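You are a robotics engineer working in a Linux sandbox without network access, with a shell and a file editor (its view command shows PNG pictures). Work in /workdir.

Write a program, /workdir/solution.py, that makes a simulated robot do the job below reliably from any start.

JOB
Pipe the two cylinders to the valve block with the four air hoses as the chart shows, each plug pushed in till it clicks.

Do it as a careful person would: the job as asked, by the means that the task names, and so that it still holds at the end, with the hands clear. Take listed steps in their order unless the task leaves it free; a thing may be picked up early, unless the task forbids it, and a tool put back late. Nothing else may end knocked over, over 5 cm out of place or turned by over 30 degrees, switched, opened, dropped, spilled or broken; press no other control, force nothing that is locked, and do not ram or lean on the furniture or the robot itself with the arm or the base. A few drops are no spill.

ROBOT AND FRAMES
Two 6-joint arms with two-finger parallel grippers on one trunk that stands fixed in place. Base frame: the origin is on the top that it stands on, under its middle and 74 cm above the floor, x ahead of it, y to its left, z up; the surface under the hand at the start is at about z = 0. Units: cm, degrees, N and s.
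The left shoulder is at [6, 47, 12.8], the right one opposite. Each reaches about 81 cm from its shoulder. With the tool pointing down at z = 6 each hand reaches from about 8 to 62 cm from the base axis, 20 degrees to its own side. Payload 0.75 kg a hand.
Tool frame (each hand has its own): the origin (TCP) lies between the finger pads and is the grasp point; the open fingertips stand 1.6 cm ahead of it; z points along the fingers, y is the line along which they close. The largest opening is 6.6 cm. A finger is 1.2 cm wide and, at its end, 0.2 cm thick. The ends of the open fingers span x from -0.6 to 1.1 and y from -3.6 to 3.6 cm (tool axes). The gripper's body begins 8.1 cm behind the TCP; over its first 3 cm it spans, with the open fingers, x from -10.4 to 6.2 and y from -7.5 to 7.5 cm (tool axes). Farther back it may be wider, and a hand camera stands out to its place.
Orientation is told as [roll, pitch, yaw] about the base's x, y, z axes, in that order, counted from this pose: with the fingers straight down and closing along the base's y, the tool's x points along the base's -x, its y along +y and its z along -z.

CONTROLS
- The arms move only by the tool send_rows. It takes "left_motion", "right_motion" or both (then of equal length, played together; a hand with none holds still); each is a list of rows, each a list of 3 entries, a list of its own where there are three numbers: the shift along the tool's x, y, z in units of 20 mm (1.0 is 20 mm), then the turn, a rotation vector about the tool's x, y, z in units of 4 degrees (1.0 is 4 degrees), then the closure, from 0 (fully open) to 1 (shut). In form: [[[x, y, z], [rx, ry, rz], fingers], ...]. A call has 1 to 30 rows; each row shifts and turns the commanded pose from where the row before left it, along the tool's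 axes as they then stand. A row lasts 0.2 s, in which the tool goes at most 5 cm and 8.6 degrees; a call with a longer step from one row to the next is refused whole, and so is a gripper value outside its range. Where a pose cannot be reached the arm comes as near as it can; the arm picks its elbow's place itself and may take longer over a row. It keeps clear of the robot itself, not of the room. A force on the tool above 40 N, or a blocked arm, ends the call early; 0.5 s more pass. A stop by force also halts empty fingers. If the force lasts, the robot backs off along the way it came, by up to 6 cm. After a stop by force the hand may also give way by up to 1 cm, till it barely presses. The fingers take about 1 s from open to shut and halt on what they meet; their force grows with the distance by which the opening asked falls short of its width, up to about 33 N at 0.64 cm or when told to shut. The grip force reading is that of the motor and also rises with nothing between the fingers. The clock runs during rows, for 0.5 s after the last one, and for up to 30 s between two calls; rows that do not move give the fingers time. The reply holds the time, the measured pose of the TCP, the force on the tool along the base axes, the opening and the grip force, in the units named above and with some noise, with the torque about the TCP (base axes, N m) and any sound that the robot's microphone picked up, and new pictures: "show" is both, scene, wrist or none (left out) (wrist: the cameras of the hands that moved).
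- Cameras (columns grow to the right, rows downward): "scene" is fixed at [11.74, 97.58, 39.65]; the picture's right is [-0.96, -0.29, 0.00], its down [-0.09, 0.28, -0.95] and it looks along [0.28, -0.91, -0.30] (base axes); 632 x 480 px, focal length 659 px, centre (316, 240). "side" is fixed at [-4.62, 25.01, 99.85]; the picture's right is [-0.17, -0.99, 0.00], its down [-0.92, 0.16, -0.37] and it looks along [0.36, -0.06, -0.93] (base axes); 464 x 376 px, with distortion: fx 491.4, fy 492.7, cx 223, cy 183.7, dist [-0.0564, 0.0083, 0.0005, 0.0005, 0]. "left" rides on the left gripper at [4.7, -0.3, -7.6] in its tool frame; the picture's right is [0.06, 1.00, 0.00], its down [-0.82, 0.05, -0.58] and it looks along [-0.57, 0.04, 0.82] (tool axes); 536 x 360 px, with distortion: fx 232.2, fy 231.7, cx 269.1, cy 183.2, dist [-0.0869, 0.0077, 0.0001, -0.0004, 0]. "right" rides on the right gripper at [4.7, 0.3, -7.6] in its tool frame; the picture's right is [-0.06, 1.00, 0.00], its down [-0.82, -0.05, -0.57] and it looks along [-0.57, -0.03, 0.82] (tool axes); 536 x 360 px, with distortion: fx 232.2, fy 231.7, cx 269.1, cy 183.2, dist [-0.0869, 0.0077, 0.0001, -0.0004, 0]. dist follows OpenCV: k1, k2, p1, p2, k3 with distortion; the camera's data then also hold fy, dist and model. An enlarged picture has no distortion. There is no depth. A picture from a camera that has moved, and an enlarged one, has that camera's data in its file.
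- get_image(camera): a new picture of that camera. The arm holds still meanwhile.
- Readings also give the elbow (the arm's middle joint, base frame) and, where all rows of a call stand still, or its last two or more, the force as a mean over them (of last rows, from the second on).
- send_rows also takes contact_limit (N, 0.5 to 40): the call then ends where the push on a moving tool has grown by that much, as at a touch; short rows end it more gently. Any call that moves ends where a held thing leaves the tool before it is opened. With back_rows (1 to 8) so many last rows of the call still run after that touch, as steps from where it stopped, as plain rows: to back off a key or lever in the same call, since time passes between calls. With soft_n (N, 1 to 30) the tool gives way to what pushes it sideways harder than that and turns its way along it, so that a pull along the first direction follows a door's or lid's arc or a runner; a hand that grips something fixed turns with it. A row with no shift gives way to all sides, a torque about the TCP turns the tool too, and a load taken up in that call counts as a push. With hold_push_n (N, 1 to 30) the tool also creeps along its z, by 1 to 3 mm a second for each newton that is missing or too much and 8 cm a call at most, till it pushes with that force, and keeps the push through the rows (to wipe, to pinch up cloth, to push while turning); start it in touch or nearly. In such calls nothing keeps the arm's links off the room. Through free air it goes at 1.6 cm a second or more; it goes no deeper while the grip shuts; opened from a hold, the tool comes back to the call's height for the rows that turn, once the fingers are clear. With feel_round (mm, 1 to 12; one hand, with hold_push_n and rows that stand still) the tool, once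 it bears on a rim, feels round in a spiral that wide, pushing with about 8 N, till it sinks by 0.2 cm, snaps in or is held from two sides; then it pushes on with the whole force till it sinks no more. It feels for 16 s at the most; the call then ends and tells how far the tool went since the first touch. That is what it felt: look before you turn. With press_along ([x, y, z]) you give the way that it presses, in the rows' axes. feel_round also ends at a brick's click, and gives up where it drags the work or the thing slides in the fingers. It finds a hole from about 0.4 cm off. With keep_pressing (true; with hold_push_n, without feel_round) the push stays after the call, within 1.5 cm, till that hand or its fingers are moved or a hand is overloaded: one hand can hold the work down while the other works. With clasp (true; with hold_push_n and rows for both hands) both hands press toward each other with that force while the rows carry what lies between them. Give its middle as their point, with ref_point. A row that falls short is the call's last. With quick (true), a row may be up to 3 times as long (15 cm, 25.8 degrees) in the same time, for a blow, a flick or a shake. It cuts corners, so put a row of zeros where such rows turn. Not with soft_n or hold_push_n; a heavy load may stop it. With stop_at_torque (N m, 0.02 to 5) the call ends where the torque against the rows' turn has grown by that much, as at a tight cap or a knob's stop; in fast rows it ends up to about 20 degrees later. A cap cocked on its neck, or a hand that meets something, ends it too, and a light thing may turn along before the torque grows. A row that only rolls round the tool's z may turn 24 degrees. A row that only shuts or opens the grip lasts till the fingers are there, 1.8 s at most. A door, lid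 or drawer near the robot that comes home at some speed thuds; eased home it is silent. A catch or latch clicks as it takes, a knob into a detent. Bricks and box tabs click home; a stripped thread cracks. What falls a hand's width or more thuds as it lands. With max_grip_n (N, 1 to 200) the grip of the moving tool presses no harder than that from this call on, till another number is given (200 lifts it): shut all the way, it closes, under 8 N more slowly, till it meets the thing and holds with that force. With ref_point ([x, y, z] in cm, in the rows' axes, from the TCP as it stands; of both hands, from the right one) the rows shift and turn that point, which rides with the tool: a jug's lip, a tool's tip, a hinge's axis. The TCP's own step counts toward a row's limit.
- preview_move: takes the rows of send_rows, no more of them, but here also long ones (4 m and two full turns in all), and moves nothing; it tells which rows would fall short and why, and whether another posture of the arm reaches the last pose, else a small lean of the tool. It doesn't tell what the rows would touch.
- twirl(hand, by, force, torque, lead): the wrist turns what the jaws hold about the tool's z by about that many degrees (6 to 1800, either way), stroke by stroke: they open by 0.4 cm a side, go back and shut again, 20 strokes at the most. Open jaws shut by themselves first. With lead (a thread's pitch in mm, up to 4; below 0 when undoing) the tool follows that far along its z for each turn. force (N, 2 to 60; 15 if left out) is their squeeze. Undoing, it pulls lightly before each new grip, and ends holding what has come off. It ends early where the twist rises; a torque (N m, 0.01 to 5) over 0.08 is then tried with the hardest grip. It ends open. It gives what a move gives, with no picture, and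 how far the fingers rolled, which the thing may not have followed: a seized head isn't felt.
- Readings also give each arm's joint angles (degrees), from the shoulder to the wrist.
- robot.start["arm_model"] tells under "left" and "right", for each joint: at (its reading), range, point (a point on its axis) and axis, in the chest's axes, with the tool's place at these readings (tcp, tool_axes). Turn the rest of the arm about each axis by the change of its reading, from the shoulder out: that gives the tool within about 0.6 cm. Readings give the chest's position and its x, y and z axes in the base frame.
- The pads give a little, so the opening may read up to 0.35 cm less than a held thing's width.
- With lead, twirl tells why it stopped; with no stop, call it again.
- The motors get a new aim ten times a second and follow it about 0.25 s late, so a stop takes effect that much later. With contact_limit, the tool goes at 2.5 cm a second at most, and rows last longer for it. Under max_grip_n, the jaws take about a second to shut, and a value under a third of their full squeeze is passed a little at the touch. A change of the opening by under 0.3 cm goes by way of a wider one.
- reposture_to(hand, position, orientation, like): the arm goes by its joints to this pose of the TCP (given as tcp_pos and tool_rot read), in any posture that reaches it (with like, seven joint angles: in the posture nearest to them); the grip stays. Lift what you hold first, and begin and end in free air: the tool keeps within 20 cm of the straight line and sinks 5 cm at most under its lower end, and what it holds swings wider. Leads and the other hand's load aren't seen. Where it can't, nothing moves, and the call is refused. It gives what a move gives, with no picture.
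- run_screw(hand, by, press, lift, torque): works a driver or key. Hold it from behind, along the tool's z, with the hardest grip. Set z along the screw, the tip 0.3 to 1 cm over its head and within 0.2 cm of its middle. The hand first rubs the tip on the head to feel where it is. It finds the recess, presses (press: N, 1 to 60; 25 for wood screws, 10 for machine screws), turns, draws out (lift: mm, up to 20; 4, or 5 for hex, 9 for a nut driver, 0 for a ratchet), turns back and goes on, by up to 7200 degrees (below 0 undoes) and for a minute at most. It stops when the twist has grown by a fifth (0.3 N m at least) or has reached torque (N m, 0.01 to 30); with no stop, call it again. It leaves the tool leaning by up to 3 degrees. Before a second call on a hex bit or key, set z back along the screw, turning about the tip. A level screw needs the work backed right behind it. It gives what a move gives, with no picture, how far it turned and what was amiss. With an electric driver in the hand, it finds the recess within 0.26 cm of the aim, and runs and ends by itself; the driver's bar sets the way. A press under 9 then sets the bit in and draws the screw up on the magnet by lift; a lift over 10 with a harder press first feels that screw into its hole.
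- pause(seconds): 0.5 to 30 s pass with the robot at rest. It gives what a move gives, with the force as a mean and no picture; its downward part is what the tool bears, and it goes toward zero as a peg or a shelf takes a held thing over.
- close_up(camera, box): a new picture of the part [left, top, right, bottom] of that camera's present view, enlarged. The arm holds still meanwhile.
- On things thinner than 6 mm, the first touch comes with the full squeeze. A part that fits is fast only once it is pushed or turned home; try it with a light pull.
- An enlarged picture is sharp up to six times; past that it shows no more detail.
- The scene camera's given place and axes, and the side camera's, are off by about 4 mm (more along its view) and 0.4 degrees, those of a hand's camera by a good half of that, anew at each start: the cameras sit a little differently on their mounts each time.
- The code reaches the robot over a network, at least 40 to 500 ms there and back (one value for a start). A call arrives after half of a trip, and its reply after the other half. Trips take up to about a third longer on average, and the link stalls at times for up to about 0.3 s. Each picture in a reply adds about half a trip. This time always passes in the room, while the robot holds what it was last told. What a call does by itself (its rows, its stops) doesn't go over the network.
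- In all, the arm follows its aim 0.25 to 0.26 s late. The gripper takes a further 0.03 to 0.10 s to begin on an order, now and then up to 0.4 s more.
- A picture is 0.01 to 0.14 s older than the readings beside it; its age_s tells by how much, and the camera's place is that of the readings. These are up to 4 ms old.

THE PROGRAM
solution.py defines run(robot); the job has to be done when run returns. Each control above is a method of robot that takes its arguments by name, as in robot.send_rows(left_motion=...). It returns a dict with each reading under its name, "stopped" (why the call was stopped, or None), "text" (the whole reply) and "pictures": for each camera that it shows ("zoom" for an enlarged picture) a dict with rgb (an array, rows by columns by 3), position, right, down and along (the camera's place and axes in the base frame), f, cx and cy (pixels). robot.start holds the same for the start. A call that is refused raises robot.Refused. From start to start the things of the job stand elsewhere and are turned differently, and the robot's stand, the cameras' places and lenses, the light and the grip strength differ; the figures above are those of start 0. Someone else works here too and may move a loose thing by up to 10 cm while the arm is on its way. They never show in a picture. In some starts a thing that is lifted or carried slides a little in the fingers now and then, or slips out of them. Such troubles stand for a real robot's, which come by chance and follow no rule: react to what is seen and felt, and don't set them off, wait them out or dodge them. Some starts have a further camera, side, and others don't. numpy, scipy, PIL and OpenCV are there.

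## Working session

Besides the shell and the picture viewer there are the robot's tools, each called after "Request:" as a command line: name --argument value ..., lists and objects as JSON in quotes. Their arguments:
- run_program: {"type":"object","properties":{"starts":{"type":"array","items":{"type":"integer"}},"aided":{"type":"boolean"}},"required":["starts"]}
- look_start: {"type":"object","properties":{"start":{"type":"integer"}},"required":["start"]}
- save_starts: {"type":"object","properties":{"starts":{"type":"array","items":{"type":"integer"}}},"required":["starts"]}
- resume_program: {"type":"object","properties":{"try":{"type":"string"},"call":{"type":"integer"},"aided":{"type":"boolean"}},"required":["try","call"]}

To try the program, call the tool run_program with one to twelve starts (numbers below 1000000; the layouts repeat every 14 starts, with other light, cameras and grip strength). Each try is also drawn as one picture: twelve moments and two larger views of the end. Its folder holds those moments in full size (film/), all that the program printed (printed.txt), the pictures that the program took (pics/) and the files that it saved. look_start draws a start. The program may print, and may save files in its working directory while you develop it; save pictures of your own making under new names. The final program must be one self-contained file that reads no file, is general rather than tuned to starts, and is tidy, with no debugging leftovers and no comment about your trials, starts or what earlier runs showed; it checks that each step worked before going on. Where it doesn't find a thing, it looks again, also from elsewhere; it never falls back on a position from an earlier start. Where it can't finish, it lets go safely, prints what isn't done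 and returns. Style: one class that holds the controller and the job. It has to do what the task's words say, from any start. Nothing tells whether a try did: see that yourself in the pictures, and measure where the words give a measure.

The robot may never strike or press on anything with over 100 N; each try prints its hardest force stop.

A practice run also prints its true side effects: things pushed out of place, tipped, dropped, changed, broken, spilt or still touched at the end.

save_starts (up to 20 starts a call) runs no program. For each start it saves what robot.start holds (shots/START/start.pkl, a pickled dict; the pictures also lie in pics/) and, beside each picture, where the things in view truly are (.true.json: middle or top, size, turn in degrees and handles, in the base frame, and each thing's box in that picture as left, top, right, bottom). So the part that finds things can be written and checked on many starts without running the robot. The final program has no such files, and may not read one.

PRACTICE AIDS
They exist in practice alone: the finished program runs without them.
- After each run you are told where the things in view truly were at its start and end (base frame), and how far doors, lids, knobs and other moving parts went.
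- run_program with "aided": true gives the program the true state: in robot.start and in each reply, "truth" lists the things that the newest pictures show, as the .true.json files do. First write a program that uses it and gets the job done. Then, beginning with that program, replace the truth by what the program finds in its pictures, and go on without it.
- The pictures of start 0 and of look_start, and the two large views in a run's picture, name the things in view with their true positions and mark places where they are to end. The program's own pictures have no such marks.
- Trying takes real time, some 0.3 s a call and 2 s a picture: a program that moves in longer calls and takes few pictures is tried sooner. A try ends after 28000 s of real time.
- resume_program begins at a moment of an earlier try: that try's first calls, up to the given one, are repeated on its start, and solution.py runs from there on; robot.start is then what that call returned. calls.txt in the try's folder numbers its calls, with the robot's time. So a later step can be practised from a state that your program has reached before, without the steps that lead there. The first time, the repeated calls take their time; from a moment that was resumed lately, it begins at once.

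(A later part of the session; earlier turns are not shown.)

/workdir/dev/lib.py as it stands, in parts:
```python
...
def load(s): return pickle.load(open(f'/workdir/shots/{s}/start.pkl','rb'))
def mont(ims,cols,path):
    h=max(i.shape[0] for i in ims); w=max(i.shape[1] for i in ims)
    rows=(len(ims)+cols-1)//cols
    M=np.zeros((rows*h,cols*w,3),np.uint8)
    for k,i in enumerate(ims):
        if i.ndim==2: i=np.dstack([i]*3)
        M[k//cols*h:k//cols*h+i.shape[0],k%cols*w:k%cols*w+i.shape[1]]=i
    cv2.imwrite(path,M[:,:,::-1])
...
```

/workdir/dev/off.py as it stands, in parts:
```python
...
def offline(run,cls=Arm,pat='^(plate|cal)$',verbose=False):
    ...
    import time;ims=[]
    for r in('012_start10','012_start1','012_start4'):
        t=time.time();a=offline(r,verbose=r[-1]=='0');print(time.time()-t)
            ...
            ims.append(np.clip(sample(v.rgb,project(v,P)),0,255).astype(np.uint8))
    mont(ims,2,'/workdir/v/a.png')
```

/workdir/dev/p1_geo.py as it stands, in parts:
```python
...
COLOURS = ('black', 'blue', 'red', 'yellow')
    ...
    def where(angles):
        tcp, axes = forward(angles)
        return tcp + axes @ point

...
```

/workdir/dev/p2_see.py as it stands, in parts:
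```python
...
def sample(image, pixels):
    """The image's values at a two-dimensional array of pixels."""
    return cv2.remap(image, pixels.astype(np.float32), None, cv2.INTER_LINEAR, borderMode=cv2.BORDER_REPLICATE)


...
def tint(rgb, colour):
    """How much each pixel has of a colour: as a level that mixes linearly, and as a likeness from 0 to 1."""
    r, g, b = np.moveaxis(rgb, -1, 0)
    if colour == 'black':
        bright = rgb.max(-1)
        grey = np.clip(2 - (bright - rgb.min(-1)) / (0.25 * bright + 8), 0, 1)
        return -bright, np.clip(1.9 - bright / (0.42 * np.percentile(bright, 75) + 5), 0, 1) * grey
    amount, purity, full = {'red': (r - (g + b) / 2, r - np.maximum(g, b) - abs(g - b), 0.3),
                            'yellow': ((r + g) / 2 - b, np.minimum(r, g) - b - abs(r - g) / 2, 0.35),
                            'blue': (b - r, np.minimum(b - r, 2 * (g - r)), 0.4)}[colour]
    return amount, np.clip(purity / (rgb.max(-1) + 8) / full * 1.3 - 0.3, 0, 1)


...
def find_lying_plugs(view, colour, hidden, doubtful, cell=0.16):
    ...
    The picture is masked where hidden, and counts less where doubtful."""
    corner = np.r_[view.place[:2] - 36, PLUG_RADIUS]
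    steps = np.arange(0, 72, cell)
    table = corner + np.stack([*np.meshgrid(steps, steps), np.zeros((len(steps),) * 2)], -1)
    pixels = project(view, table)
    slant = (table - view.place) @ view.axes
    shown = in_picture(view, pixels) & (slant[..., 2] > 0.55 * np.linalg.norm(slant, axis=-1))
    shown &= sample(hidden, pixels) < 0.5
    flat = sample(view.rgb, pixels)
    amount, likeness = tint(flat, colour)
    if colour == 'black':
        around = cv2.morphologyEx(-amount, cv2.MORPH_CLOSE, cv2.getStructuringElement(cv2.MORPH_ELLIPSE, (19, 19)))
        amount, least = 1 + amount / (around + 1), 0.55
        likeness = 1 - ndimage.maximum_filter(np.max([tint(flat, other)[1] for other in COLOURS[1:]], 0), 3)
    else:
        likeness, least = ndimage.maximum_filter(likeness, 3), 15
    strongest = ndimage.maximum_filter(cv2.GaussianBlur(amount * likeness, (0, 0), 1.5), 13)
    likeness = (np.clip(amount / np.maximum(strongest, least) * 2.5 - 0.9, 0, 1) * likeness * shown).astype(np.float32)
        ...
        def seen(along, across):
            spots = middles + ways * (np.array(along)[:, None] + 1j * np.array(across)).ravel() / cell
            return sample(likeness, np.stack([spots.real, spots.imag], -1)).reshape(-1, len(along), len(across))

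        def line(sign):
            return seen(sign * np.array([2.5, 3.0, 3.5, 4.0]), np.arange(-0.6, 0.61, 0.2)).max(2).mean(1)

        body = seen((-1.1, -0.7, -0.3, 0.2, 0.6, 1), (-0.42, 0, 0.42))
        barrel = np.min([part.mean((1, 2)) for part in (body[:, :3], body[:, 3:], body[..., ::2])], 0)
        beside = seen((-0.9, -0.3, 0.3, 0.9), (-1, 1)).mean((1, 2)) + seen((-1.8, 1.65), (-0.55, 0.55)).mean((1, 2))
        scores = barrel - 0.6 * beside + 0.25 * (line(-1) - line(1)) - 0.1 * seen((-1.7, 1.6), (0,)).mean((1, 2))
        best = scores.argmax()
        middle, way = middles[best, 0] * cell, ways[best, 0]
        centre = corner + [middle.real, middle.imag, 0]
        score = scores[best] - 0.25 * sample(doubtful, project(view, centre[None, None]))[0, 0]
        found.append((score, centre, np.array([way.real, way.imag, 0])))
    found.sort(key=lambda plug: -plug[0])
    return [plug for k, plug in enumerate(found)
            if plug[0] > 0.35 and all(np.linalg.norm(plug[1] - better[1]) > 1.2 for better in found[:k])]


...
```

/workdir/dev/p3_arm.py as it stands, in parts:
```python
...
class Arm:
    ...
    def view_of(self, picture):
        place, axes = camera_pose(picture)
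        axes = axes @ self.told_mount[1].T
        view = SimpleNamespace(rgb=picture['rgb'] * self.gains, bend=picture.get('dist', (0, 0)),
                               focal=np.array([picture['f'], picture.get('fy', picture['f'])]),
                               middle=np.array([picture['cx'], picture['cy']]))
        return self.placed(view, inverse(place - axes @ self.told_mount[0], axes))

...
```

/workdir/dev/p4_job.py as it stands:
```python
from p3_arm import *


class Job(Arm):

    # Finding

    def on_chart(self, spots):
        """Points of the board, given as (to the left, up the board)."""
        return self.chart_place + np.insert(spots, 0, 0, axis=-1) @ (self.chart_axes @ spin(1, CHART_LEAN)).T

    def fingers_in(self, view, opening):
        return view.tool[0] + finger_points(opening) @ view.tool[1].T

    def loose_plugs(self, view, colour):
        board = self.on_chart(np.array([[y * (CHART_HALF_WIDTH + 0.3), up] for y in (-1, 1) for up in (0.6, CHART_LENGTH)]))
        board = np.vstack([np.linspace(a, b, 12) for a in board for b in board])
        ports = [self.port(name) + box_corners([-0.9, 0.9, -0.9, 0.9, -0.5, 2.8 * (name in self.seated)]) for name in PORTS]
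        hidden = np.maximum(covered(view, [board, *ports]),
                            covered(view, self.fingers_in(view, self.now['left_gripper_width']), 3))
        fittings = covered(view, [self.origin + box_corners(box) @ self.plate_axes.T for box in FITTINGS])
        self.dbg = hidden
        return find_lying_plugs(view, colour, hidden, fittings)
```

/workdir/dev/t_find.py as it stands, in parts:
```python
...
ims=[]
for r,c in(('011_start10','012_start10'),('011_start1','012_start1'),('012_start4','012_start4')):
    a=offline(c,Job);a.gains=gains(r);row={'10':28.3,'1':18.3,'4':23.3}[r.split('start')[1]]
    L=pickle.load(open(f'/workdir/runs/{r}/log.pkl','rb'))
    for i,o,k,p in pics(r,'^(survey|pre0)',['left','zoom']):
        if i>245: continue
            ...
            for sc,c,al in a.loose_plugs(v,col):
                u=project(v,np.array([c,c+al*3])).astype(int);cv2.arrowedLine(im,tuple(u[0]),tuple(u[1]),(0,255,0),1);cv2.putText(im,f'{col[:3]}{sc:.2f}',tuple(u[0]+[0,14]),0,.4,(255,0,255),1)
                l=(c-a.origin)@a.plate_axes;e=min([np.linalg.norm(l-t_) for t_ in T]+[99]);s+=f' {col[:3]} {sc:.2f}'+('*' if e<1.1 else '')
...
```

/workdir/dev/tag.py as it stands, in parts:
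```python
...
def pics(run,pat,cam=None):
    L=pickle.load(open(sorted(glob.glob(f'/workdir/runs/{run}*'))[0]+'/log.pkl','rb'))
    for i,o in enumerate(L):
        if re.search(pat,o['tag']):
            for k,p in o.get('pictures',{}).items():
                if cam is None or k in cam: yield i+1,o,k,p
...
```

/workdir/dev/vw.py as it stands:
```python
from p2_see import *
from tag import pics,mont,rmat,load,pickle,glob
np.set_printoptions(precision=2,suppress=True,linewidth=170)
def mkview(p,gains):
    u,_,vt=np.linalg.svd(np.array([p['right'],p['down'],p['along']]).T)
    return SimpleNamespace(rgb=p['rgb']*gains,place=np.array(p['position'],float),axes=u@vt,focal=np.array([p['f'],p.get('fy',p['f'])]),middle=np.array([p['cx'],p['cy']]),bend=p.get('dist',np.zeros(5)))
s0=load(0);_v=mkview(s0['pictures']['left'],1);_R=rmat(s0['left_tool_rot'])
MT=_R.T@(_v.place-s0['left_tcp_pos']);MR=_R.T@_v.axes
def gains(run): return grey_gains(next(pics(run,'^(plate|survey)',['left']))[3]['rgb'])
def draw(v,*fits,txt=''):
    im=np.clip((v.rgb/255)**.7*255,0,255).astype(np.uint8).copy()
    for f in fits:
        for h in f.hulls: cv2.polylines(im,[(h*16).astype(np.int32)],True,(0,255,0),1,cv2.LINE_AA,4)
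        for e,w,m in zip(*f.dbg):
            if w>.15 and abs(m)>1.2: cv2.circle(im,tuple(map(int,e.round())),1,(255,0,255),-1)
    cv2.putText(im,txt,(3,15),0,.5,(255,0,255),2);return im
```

```bash
cd /workdir/dev; python - <<'EOF'
s=open('p2_see.py').read()
s=s.replace("    blobs = ","    global DBG; DBG = flat, likeness, corner\n    blobs = ")
open('p2_see.py','w').write(s)
EOF
cat > t_find2.py <<'EOF'
from off import *
from p4_job import *
import p2_see
ims=[]
for r,c,I in(('011_start10','012_start10',(7,97)),('011_start1','012_start1',(7,9,54,102,104)),('012_start4','012_start4',(34,))):
    a=offline(c,Job);a.gains=gains(r)
    L=pickle.load(open(f'/workdir/runs/{r}/log.pkl','rb'))
    for i,o,k,p in pics(r,'^(survey|pre0)',['left','zoom']):
        if i not in I: continue
        a.now=[x for x in L[:i] if 'left_gripper_width' in x][-1]
        v=a.view_of(p);P=a.loose_plugs(v,'black');flat,lk,corner=p2_see.DBG
        ctr=np.mean([(c-corner)[:2] for s,c,_ in P[:3]],0)/.16;x0,y0=(ctr-[50,85]).astype(int)
        A=[cv2.resize(np.clip(x[y0:y0+170,x0:x0+100],0,255).astype(np.uint8),None,fx=2.5,fy=2.5,interpolation=cv2.INTER_CUBIC) for x in (flat*1.4,np.dstack([lk*255]*3))]
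        for sc,c,al in P[:4]:
            u=(((np.array([c,c+al*3])-corner)[:,:2]/.16-[x0,y0])*2.5).astype(int);cv2.arrowedLine(A[1],tuple(u[0]),tuple(u[1]),(0,255,0),1);cv2.putText(A[1],f'{sc:.2f}',tuple(u[0]+[10,14]),0,.5,(255,0,255),1)
        ims+=A
mont(ims,8,'/workdir/v/a.png')
EOF
python t_find2.py
```

```text
012_start10 7 0.3 [ 0.09  0.02 -2.66 -4.87  2.07  0.02 -0.24 -0.02 -0.32  0.06  0.04 30.61 15.39  0.88]
012_start1 12 0.34 [ 0.27 -0.63 -2.88 -0.33  1.74  0.04  0.04  0.07 -0.29 -0.03 -0.01 19.24 15.27  0.87]
012_start4 8 0.21 [ 0.12  0.07 -2.5   1.29 -2.18 -0.13 -0.08  0.21 -0.34 -0.42 -0.02 23.28 15.45  0.93]
```

View /workdir/v/a.png

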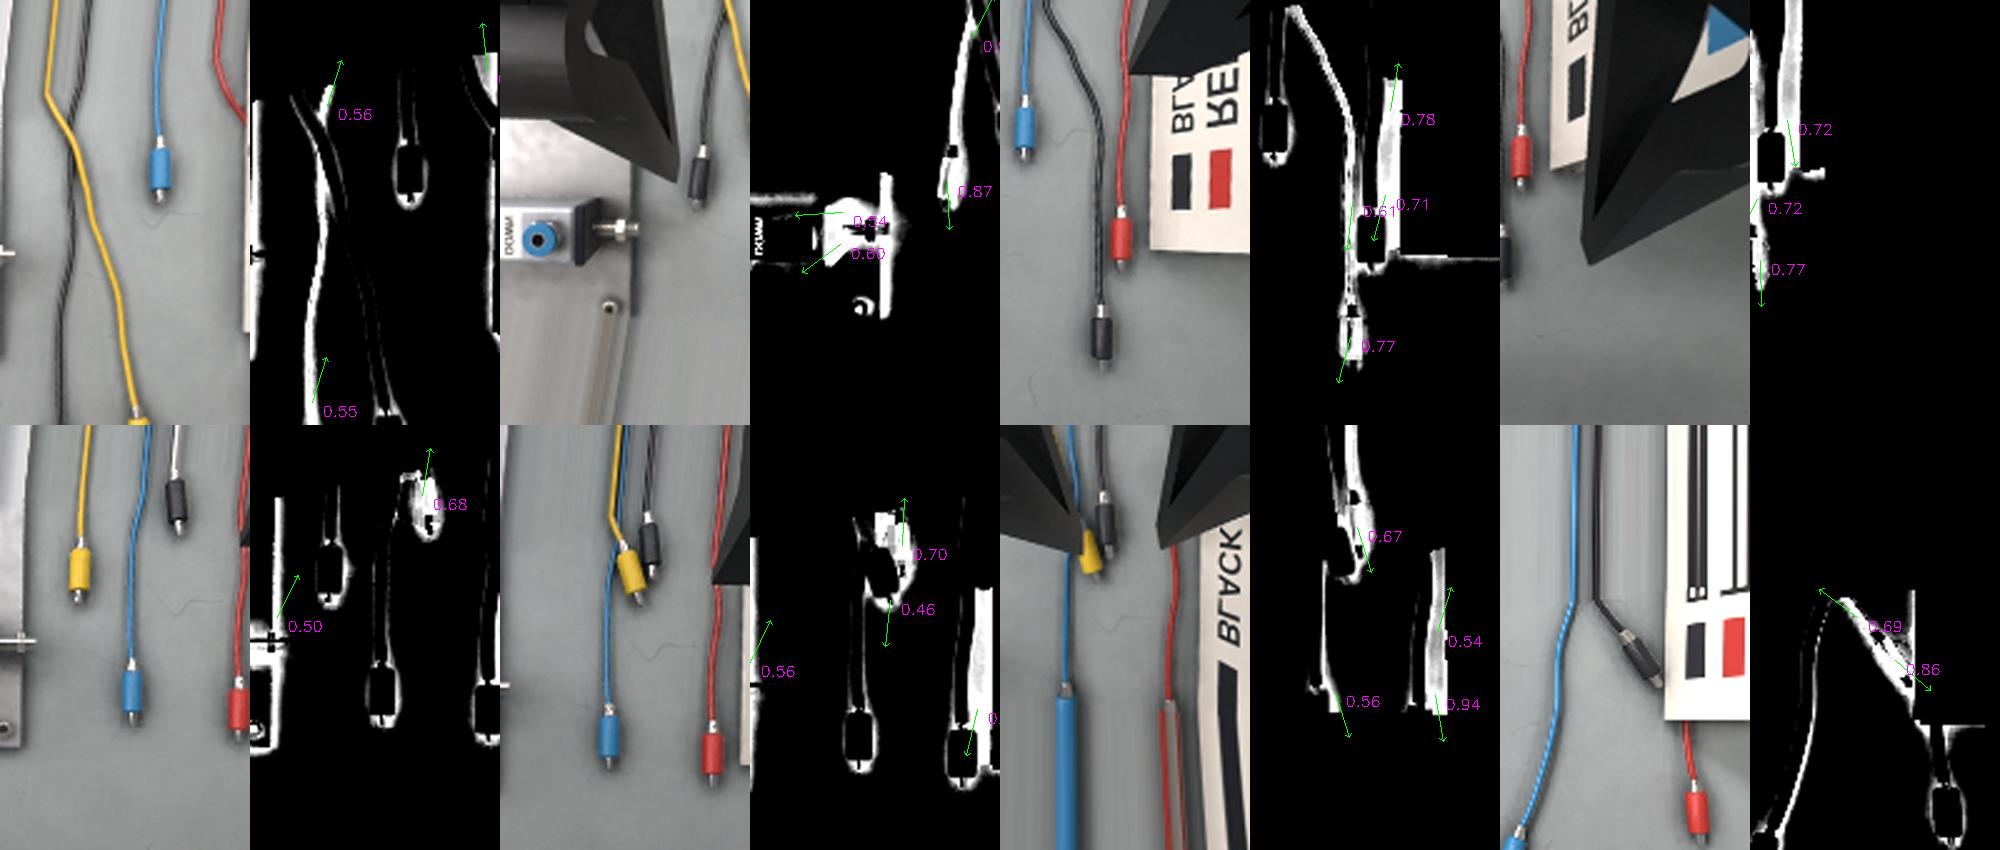

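```bash
cd /workdir/dev; python - <<'EOF'
s=open('p2_see.py').read()
a=s.index("    if colour == 'black':\n        around");b=s.index("    global DBG")
s=s[:a]+'''    if colour == 'black':
        filled = np.where(shown, -amount, np.median(-amount[shown])).clip(0, 255).astype(np.uint8)
        amount, least, cut = 1 + amount / (cv2.medianBlur(filled, 45) + 1.0), 0.55, 0.6
        likeness = 1 - np.max([tint(flat, other)[1] for other in COLOURS[1:]], 0)
    else:
        likeness, least, cut = ndimage.maximum_filter(likeness, 3), 15, 0.45
    strongest = ndimage.maximum_filter(cv2.GaussianBlur(amount * likeness * shown, (0, 0), 1.5), 13)
    likeness = (np.clip((amount / np.maximum(strongest, least) - cut) / 0.25, 0, 1) * likeness * shown).astype(np.float32)
'''+s[b:]
s=s.replace("- 0.1 * seen((-1.7, 1.6), (0,)).mean((1, 2))","- 0.2 * seen((-1.8, -1.6), (-0.15, 0, 0.15)).min((1, 2))")
s=s.replace("    flat = sample(view.rgb, pixels)\n","    if not shown.any():\n        return []\n    flat = sample(view.rgb, pixels)\n")
s=s.replace("if plug[0] > 0.35 and","if plug[0] > 0.5 and")
open('p2_see.py','w').write(s)
EOF
python t_find.py; python t_find2.py
```

```text
012_start10 7 0.3 [ 0.09  0.02 -2.66 -4.87  2.07  0.02 -0.24 -0.02 -0.32  0.06  0.04 30.61 15.39  0.88]
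011_start10 6 survey black  bla 1.17* bla 1.06* bla 0.53 blu 1.15* blu 0.52 red 1.19* red 0.90* red 0.75 red 0.59 red 0.51 yel 1.16* yel 1.07* 0.78s
011_start10 7 surveyz black  bla 0.98* bla 0.59 blu 1.23* red 1.24* red 0.69 red 0.57 yel 1.24* 0.59s
011_start10 9 pre0 black  bla 0.80* bla 0.75 bla 0.62 blu 0.57* 0.50s
011_start10 50 survey yellow  bla 1.15* blu 1.13* red 1.19* red 0.78* red 0.75 red 0.60 red 0.53 yel 1.14* yel 1.09* 0.85s
011_start10 51 surveyz yellow  bla 1.07* blu 1.25* red 1.25* red 0.60 yel 1.21* 0.68s
011_start10 53 pre0 yellow  bla 0.87 bla 0.70 bla 0.64 yel 0.89* 0.58s
011_start10 94 survey black  bla 1.14* blu 1.14* red 1.19* red 0.78* red 0.75 red 0.61 red 0.52 yel 1.09* yel 0.52 0.98s
011_start10 95 surveyz black  bla 1.14* blu 1.22* red 1.22* red 0.60 yel 1.21* 0.67s
011_start10 97 pre0 black  bla 0.92* bla 0.66 bla 0.65 bla 0.60 red 1.15* 0.72s
011_start10 137 survey blue  blu 1.14* blu 0.54 red 1.19* red 0.79* red 0.75 red 0.61 yel 1.08* 1.00s
011_start10 138 surveyz blue  blu 1.25* red 1.24* red 0.71 yel 1.20* 0.58s
011_start10 140 pre0 blue  bla 0.62 bla 0.60 bla 0.54 bla 0.53 blu 1.24* 0.69s
011_start10 187 survey red  blu 1.19* blu 0.66 blu 0.58 blu 0.57 blu 0.57 blu 0.52 red 1.18* red 0.77* red 0.75 red 0.58 red 0.51 yel 1.10* 0.97s
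011_start10 188 surveyz red  blu 1.23* red 1.25* yel 0.59* 0.55s
011_start10 190 pre0 red  bla 0.84 bla 0.73 bla 0.62 0.48s
011_start10 201 survey red  bla 0.61 blu 1.19* blu 0.62 blu 0.59 blu 0.58 blu 0.57 blu 0.56 blu 0.52 red 1.16* red 1.14* red 0.73 red 0.66 red 0.57 red 0.51 yel 1.10* 1.00s
011_start10 202 surveyz red  bla 0.84 blu 1.25* red 1.23* 0.63s
011_start10 204 pre0 red  bla 0.74 bla 0.58 bla 0.52 0.66s
012_start1 12 0.34 [ 0.27 -0.63 -2.88 -0.33  1.74  0.04  0.04  0.07 -0.29 -0.03 -0.01 19.24 15.27  0.87]
011_start1 6 survey black  bla 1.10* bla 0.77* bla 0.62 bla 0.60 bla 0.57 bla 0.56 bla 0.56 bla 0.55 blu 1.20* red 1.21* red 0.63 red 0.62 red 0.55 red 0.50 yel 1.15* 1.11s
011_start1 7 surveyz black  bla 0.95* bla 0.59 bla 0.52 blu 1.23* red 1.25* yel 1.21* 0.58s
011_start1 9 pre0 black  bla 0.83* bla 0.82 bla 0.64 bla 0.63 bla 0.60 blu 1.10* red 1.23* 0.68s
011_start1 53 survey yellow  bla 1.04* bla 0.59 bla 0.57 bla 0.57 bla 0.55 blu 1.22* blu 0.53 red 1.20* red 0.61 red 0.54 red 0.52 yel 1.13* 1.07s
011_start1 54 surveyz yellow  bla 0.67* bla 0.50 blu 1.25* red 1.25* red 0.56 yel 1.23* 0.65s
011_start1 56 pre0 yellow  bla 0.80 bla 0.62 bla 0.60 bla 0.58 blu 1.24* red 1.24* yel 1.25* 0.75s
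011_start1 101 survey black  bla 0.92* bla 0.64 blu 1.22* blu 0.53 blu 0.52 blu 0.52 red 1.20* red 0.60 red 0.57 red 0.53 yel 1.13* 0.99s
011_start1 102 surveyz black  bla 0.71* blu 1.25* red 1.24* yel 1.18* 0.53s
011_start1 104 pre0 black  bla 0.70 bla 0.69* bla 0.62 blu 0.57* 0.53s
011_start1 140 survey blue  bla 0.59 bla 0.55 blu 1.21* blu 0.52 blu 0.51 red 1.19* red 0.66 red 0.59 red 0.55 yel 1.12* 0.83s
011_start1 141 surveyz blue  blu 1.25* red 1.23* yel 1.14* 0.57s
011_start1 143 pre0 blue  bla 0.77 blu 1.25* yel 1.19* 0.58s
012_start4 8 0.21 [ 0.12  0.07 -2.5   1.29 -2.18 -0.13 -0.08  0.21 -0.34 -0.42 -0.02 23.28 15.45  0.93]
012_start4 33 survey  bla 1.12* bla 0.62 bla 0.62 blu 1.19* blu 1.18* blu 0.53 blu 0.51 red 1.18* red 0.77* red 0.70 red 0.61 yel 1.18* 0.85s
012_start4 34 surveyz  bla 1.00* blu 1.25* red 1.24* 0.44s
012_start10 7 0.3 [ 0.09  0.02 -2.66 -4.87  2.07  0.02 -0.24 -0.02 -0.32  0.06  0.04 30.61 15.39  0.88]
012_start1 12 0.34 [ 0.27 -0.63 -2.88 -0.33  1.74  0.04  0.04  0.07 -0.29 -0.03 -0.01 19.24 15.27  0.87]
012_start4 8 0.21 [ 0.12  0.07 -2.5   1.29 -2.18 -0.13 -0.08  0.21 -0.34 -0.42 -0.02 23.28 15.45  0.93]
```

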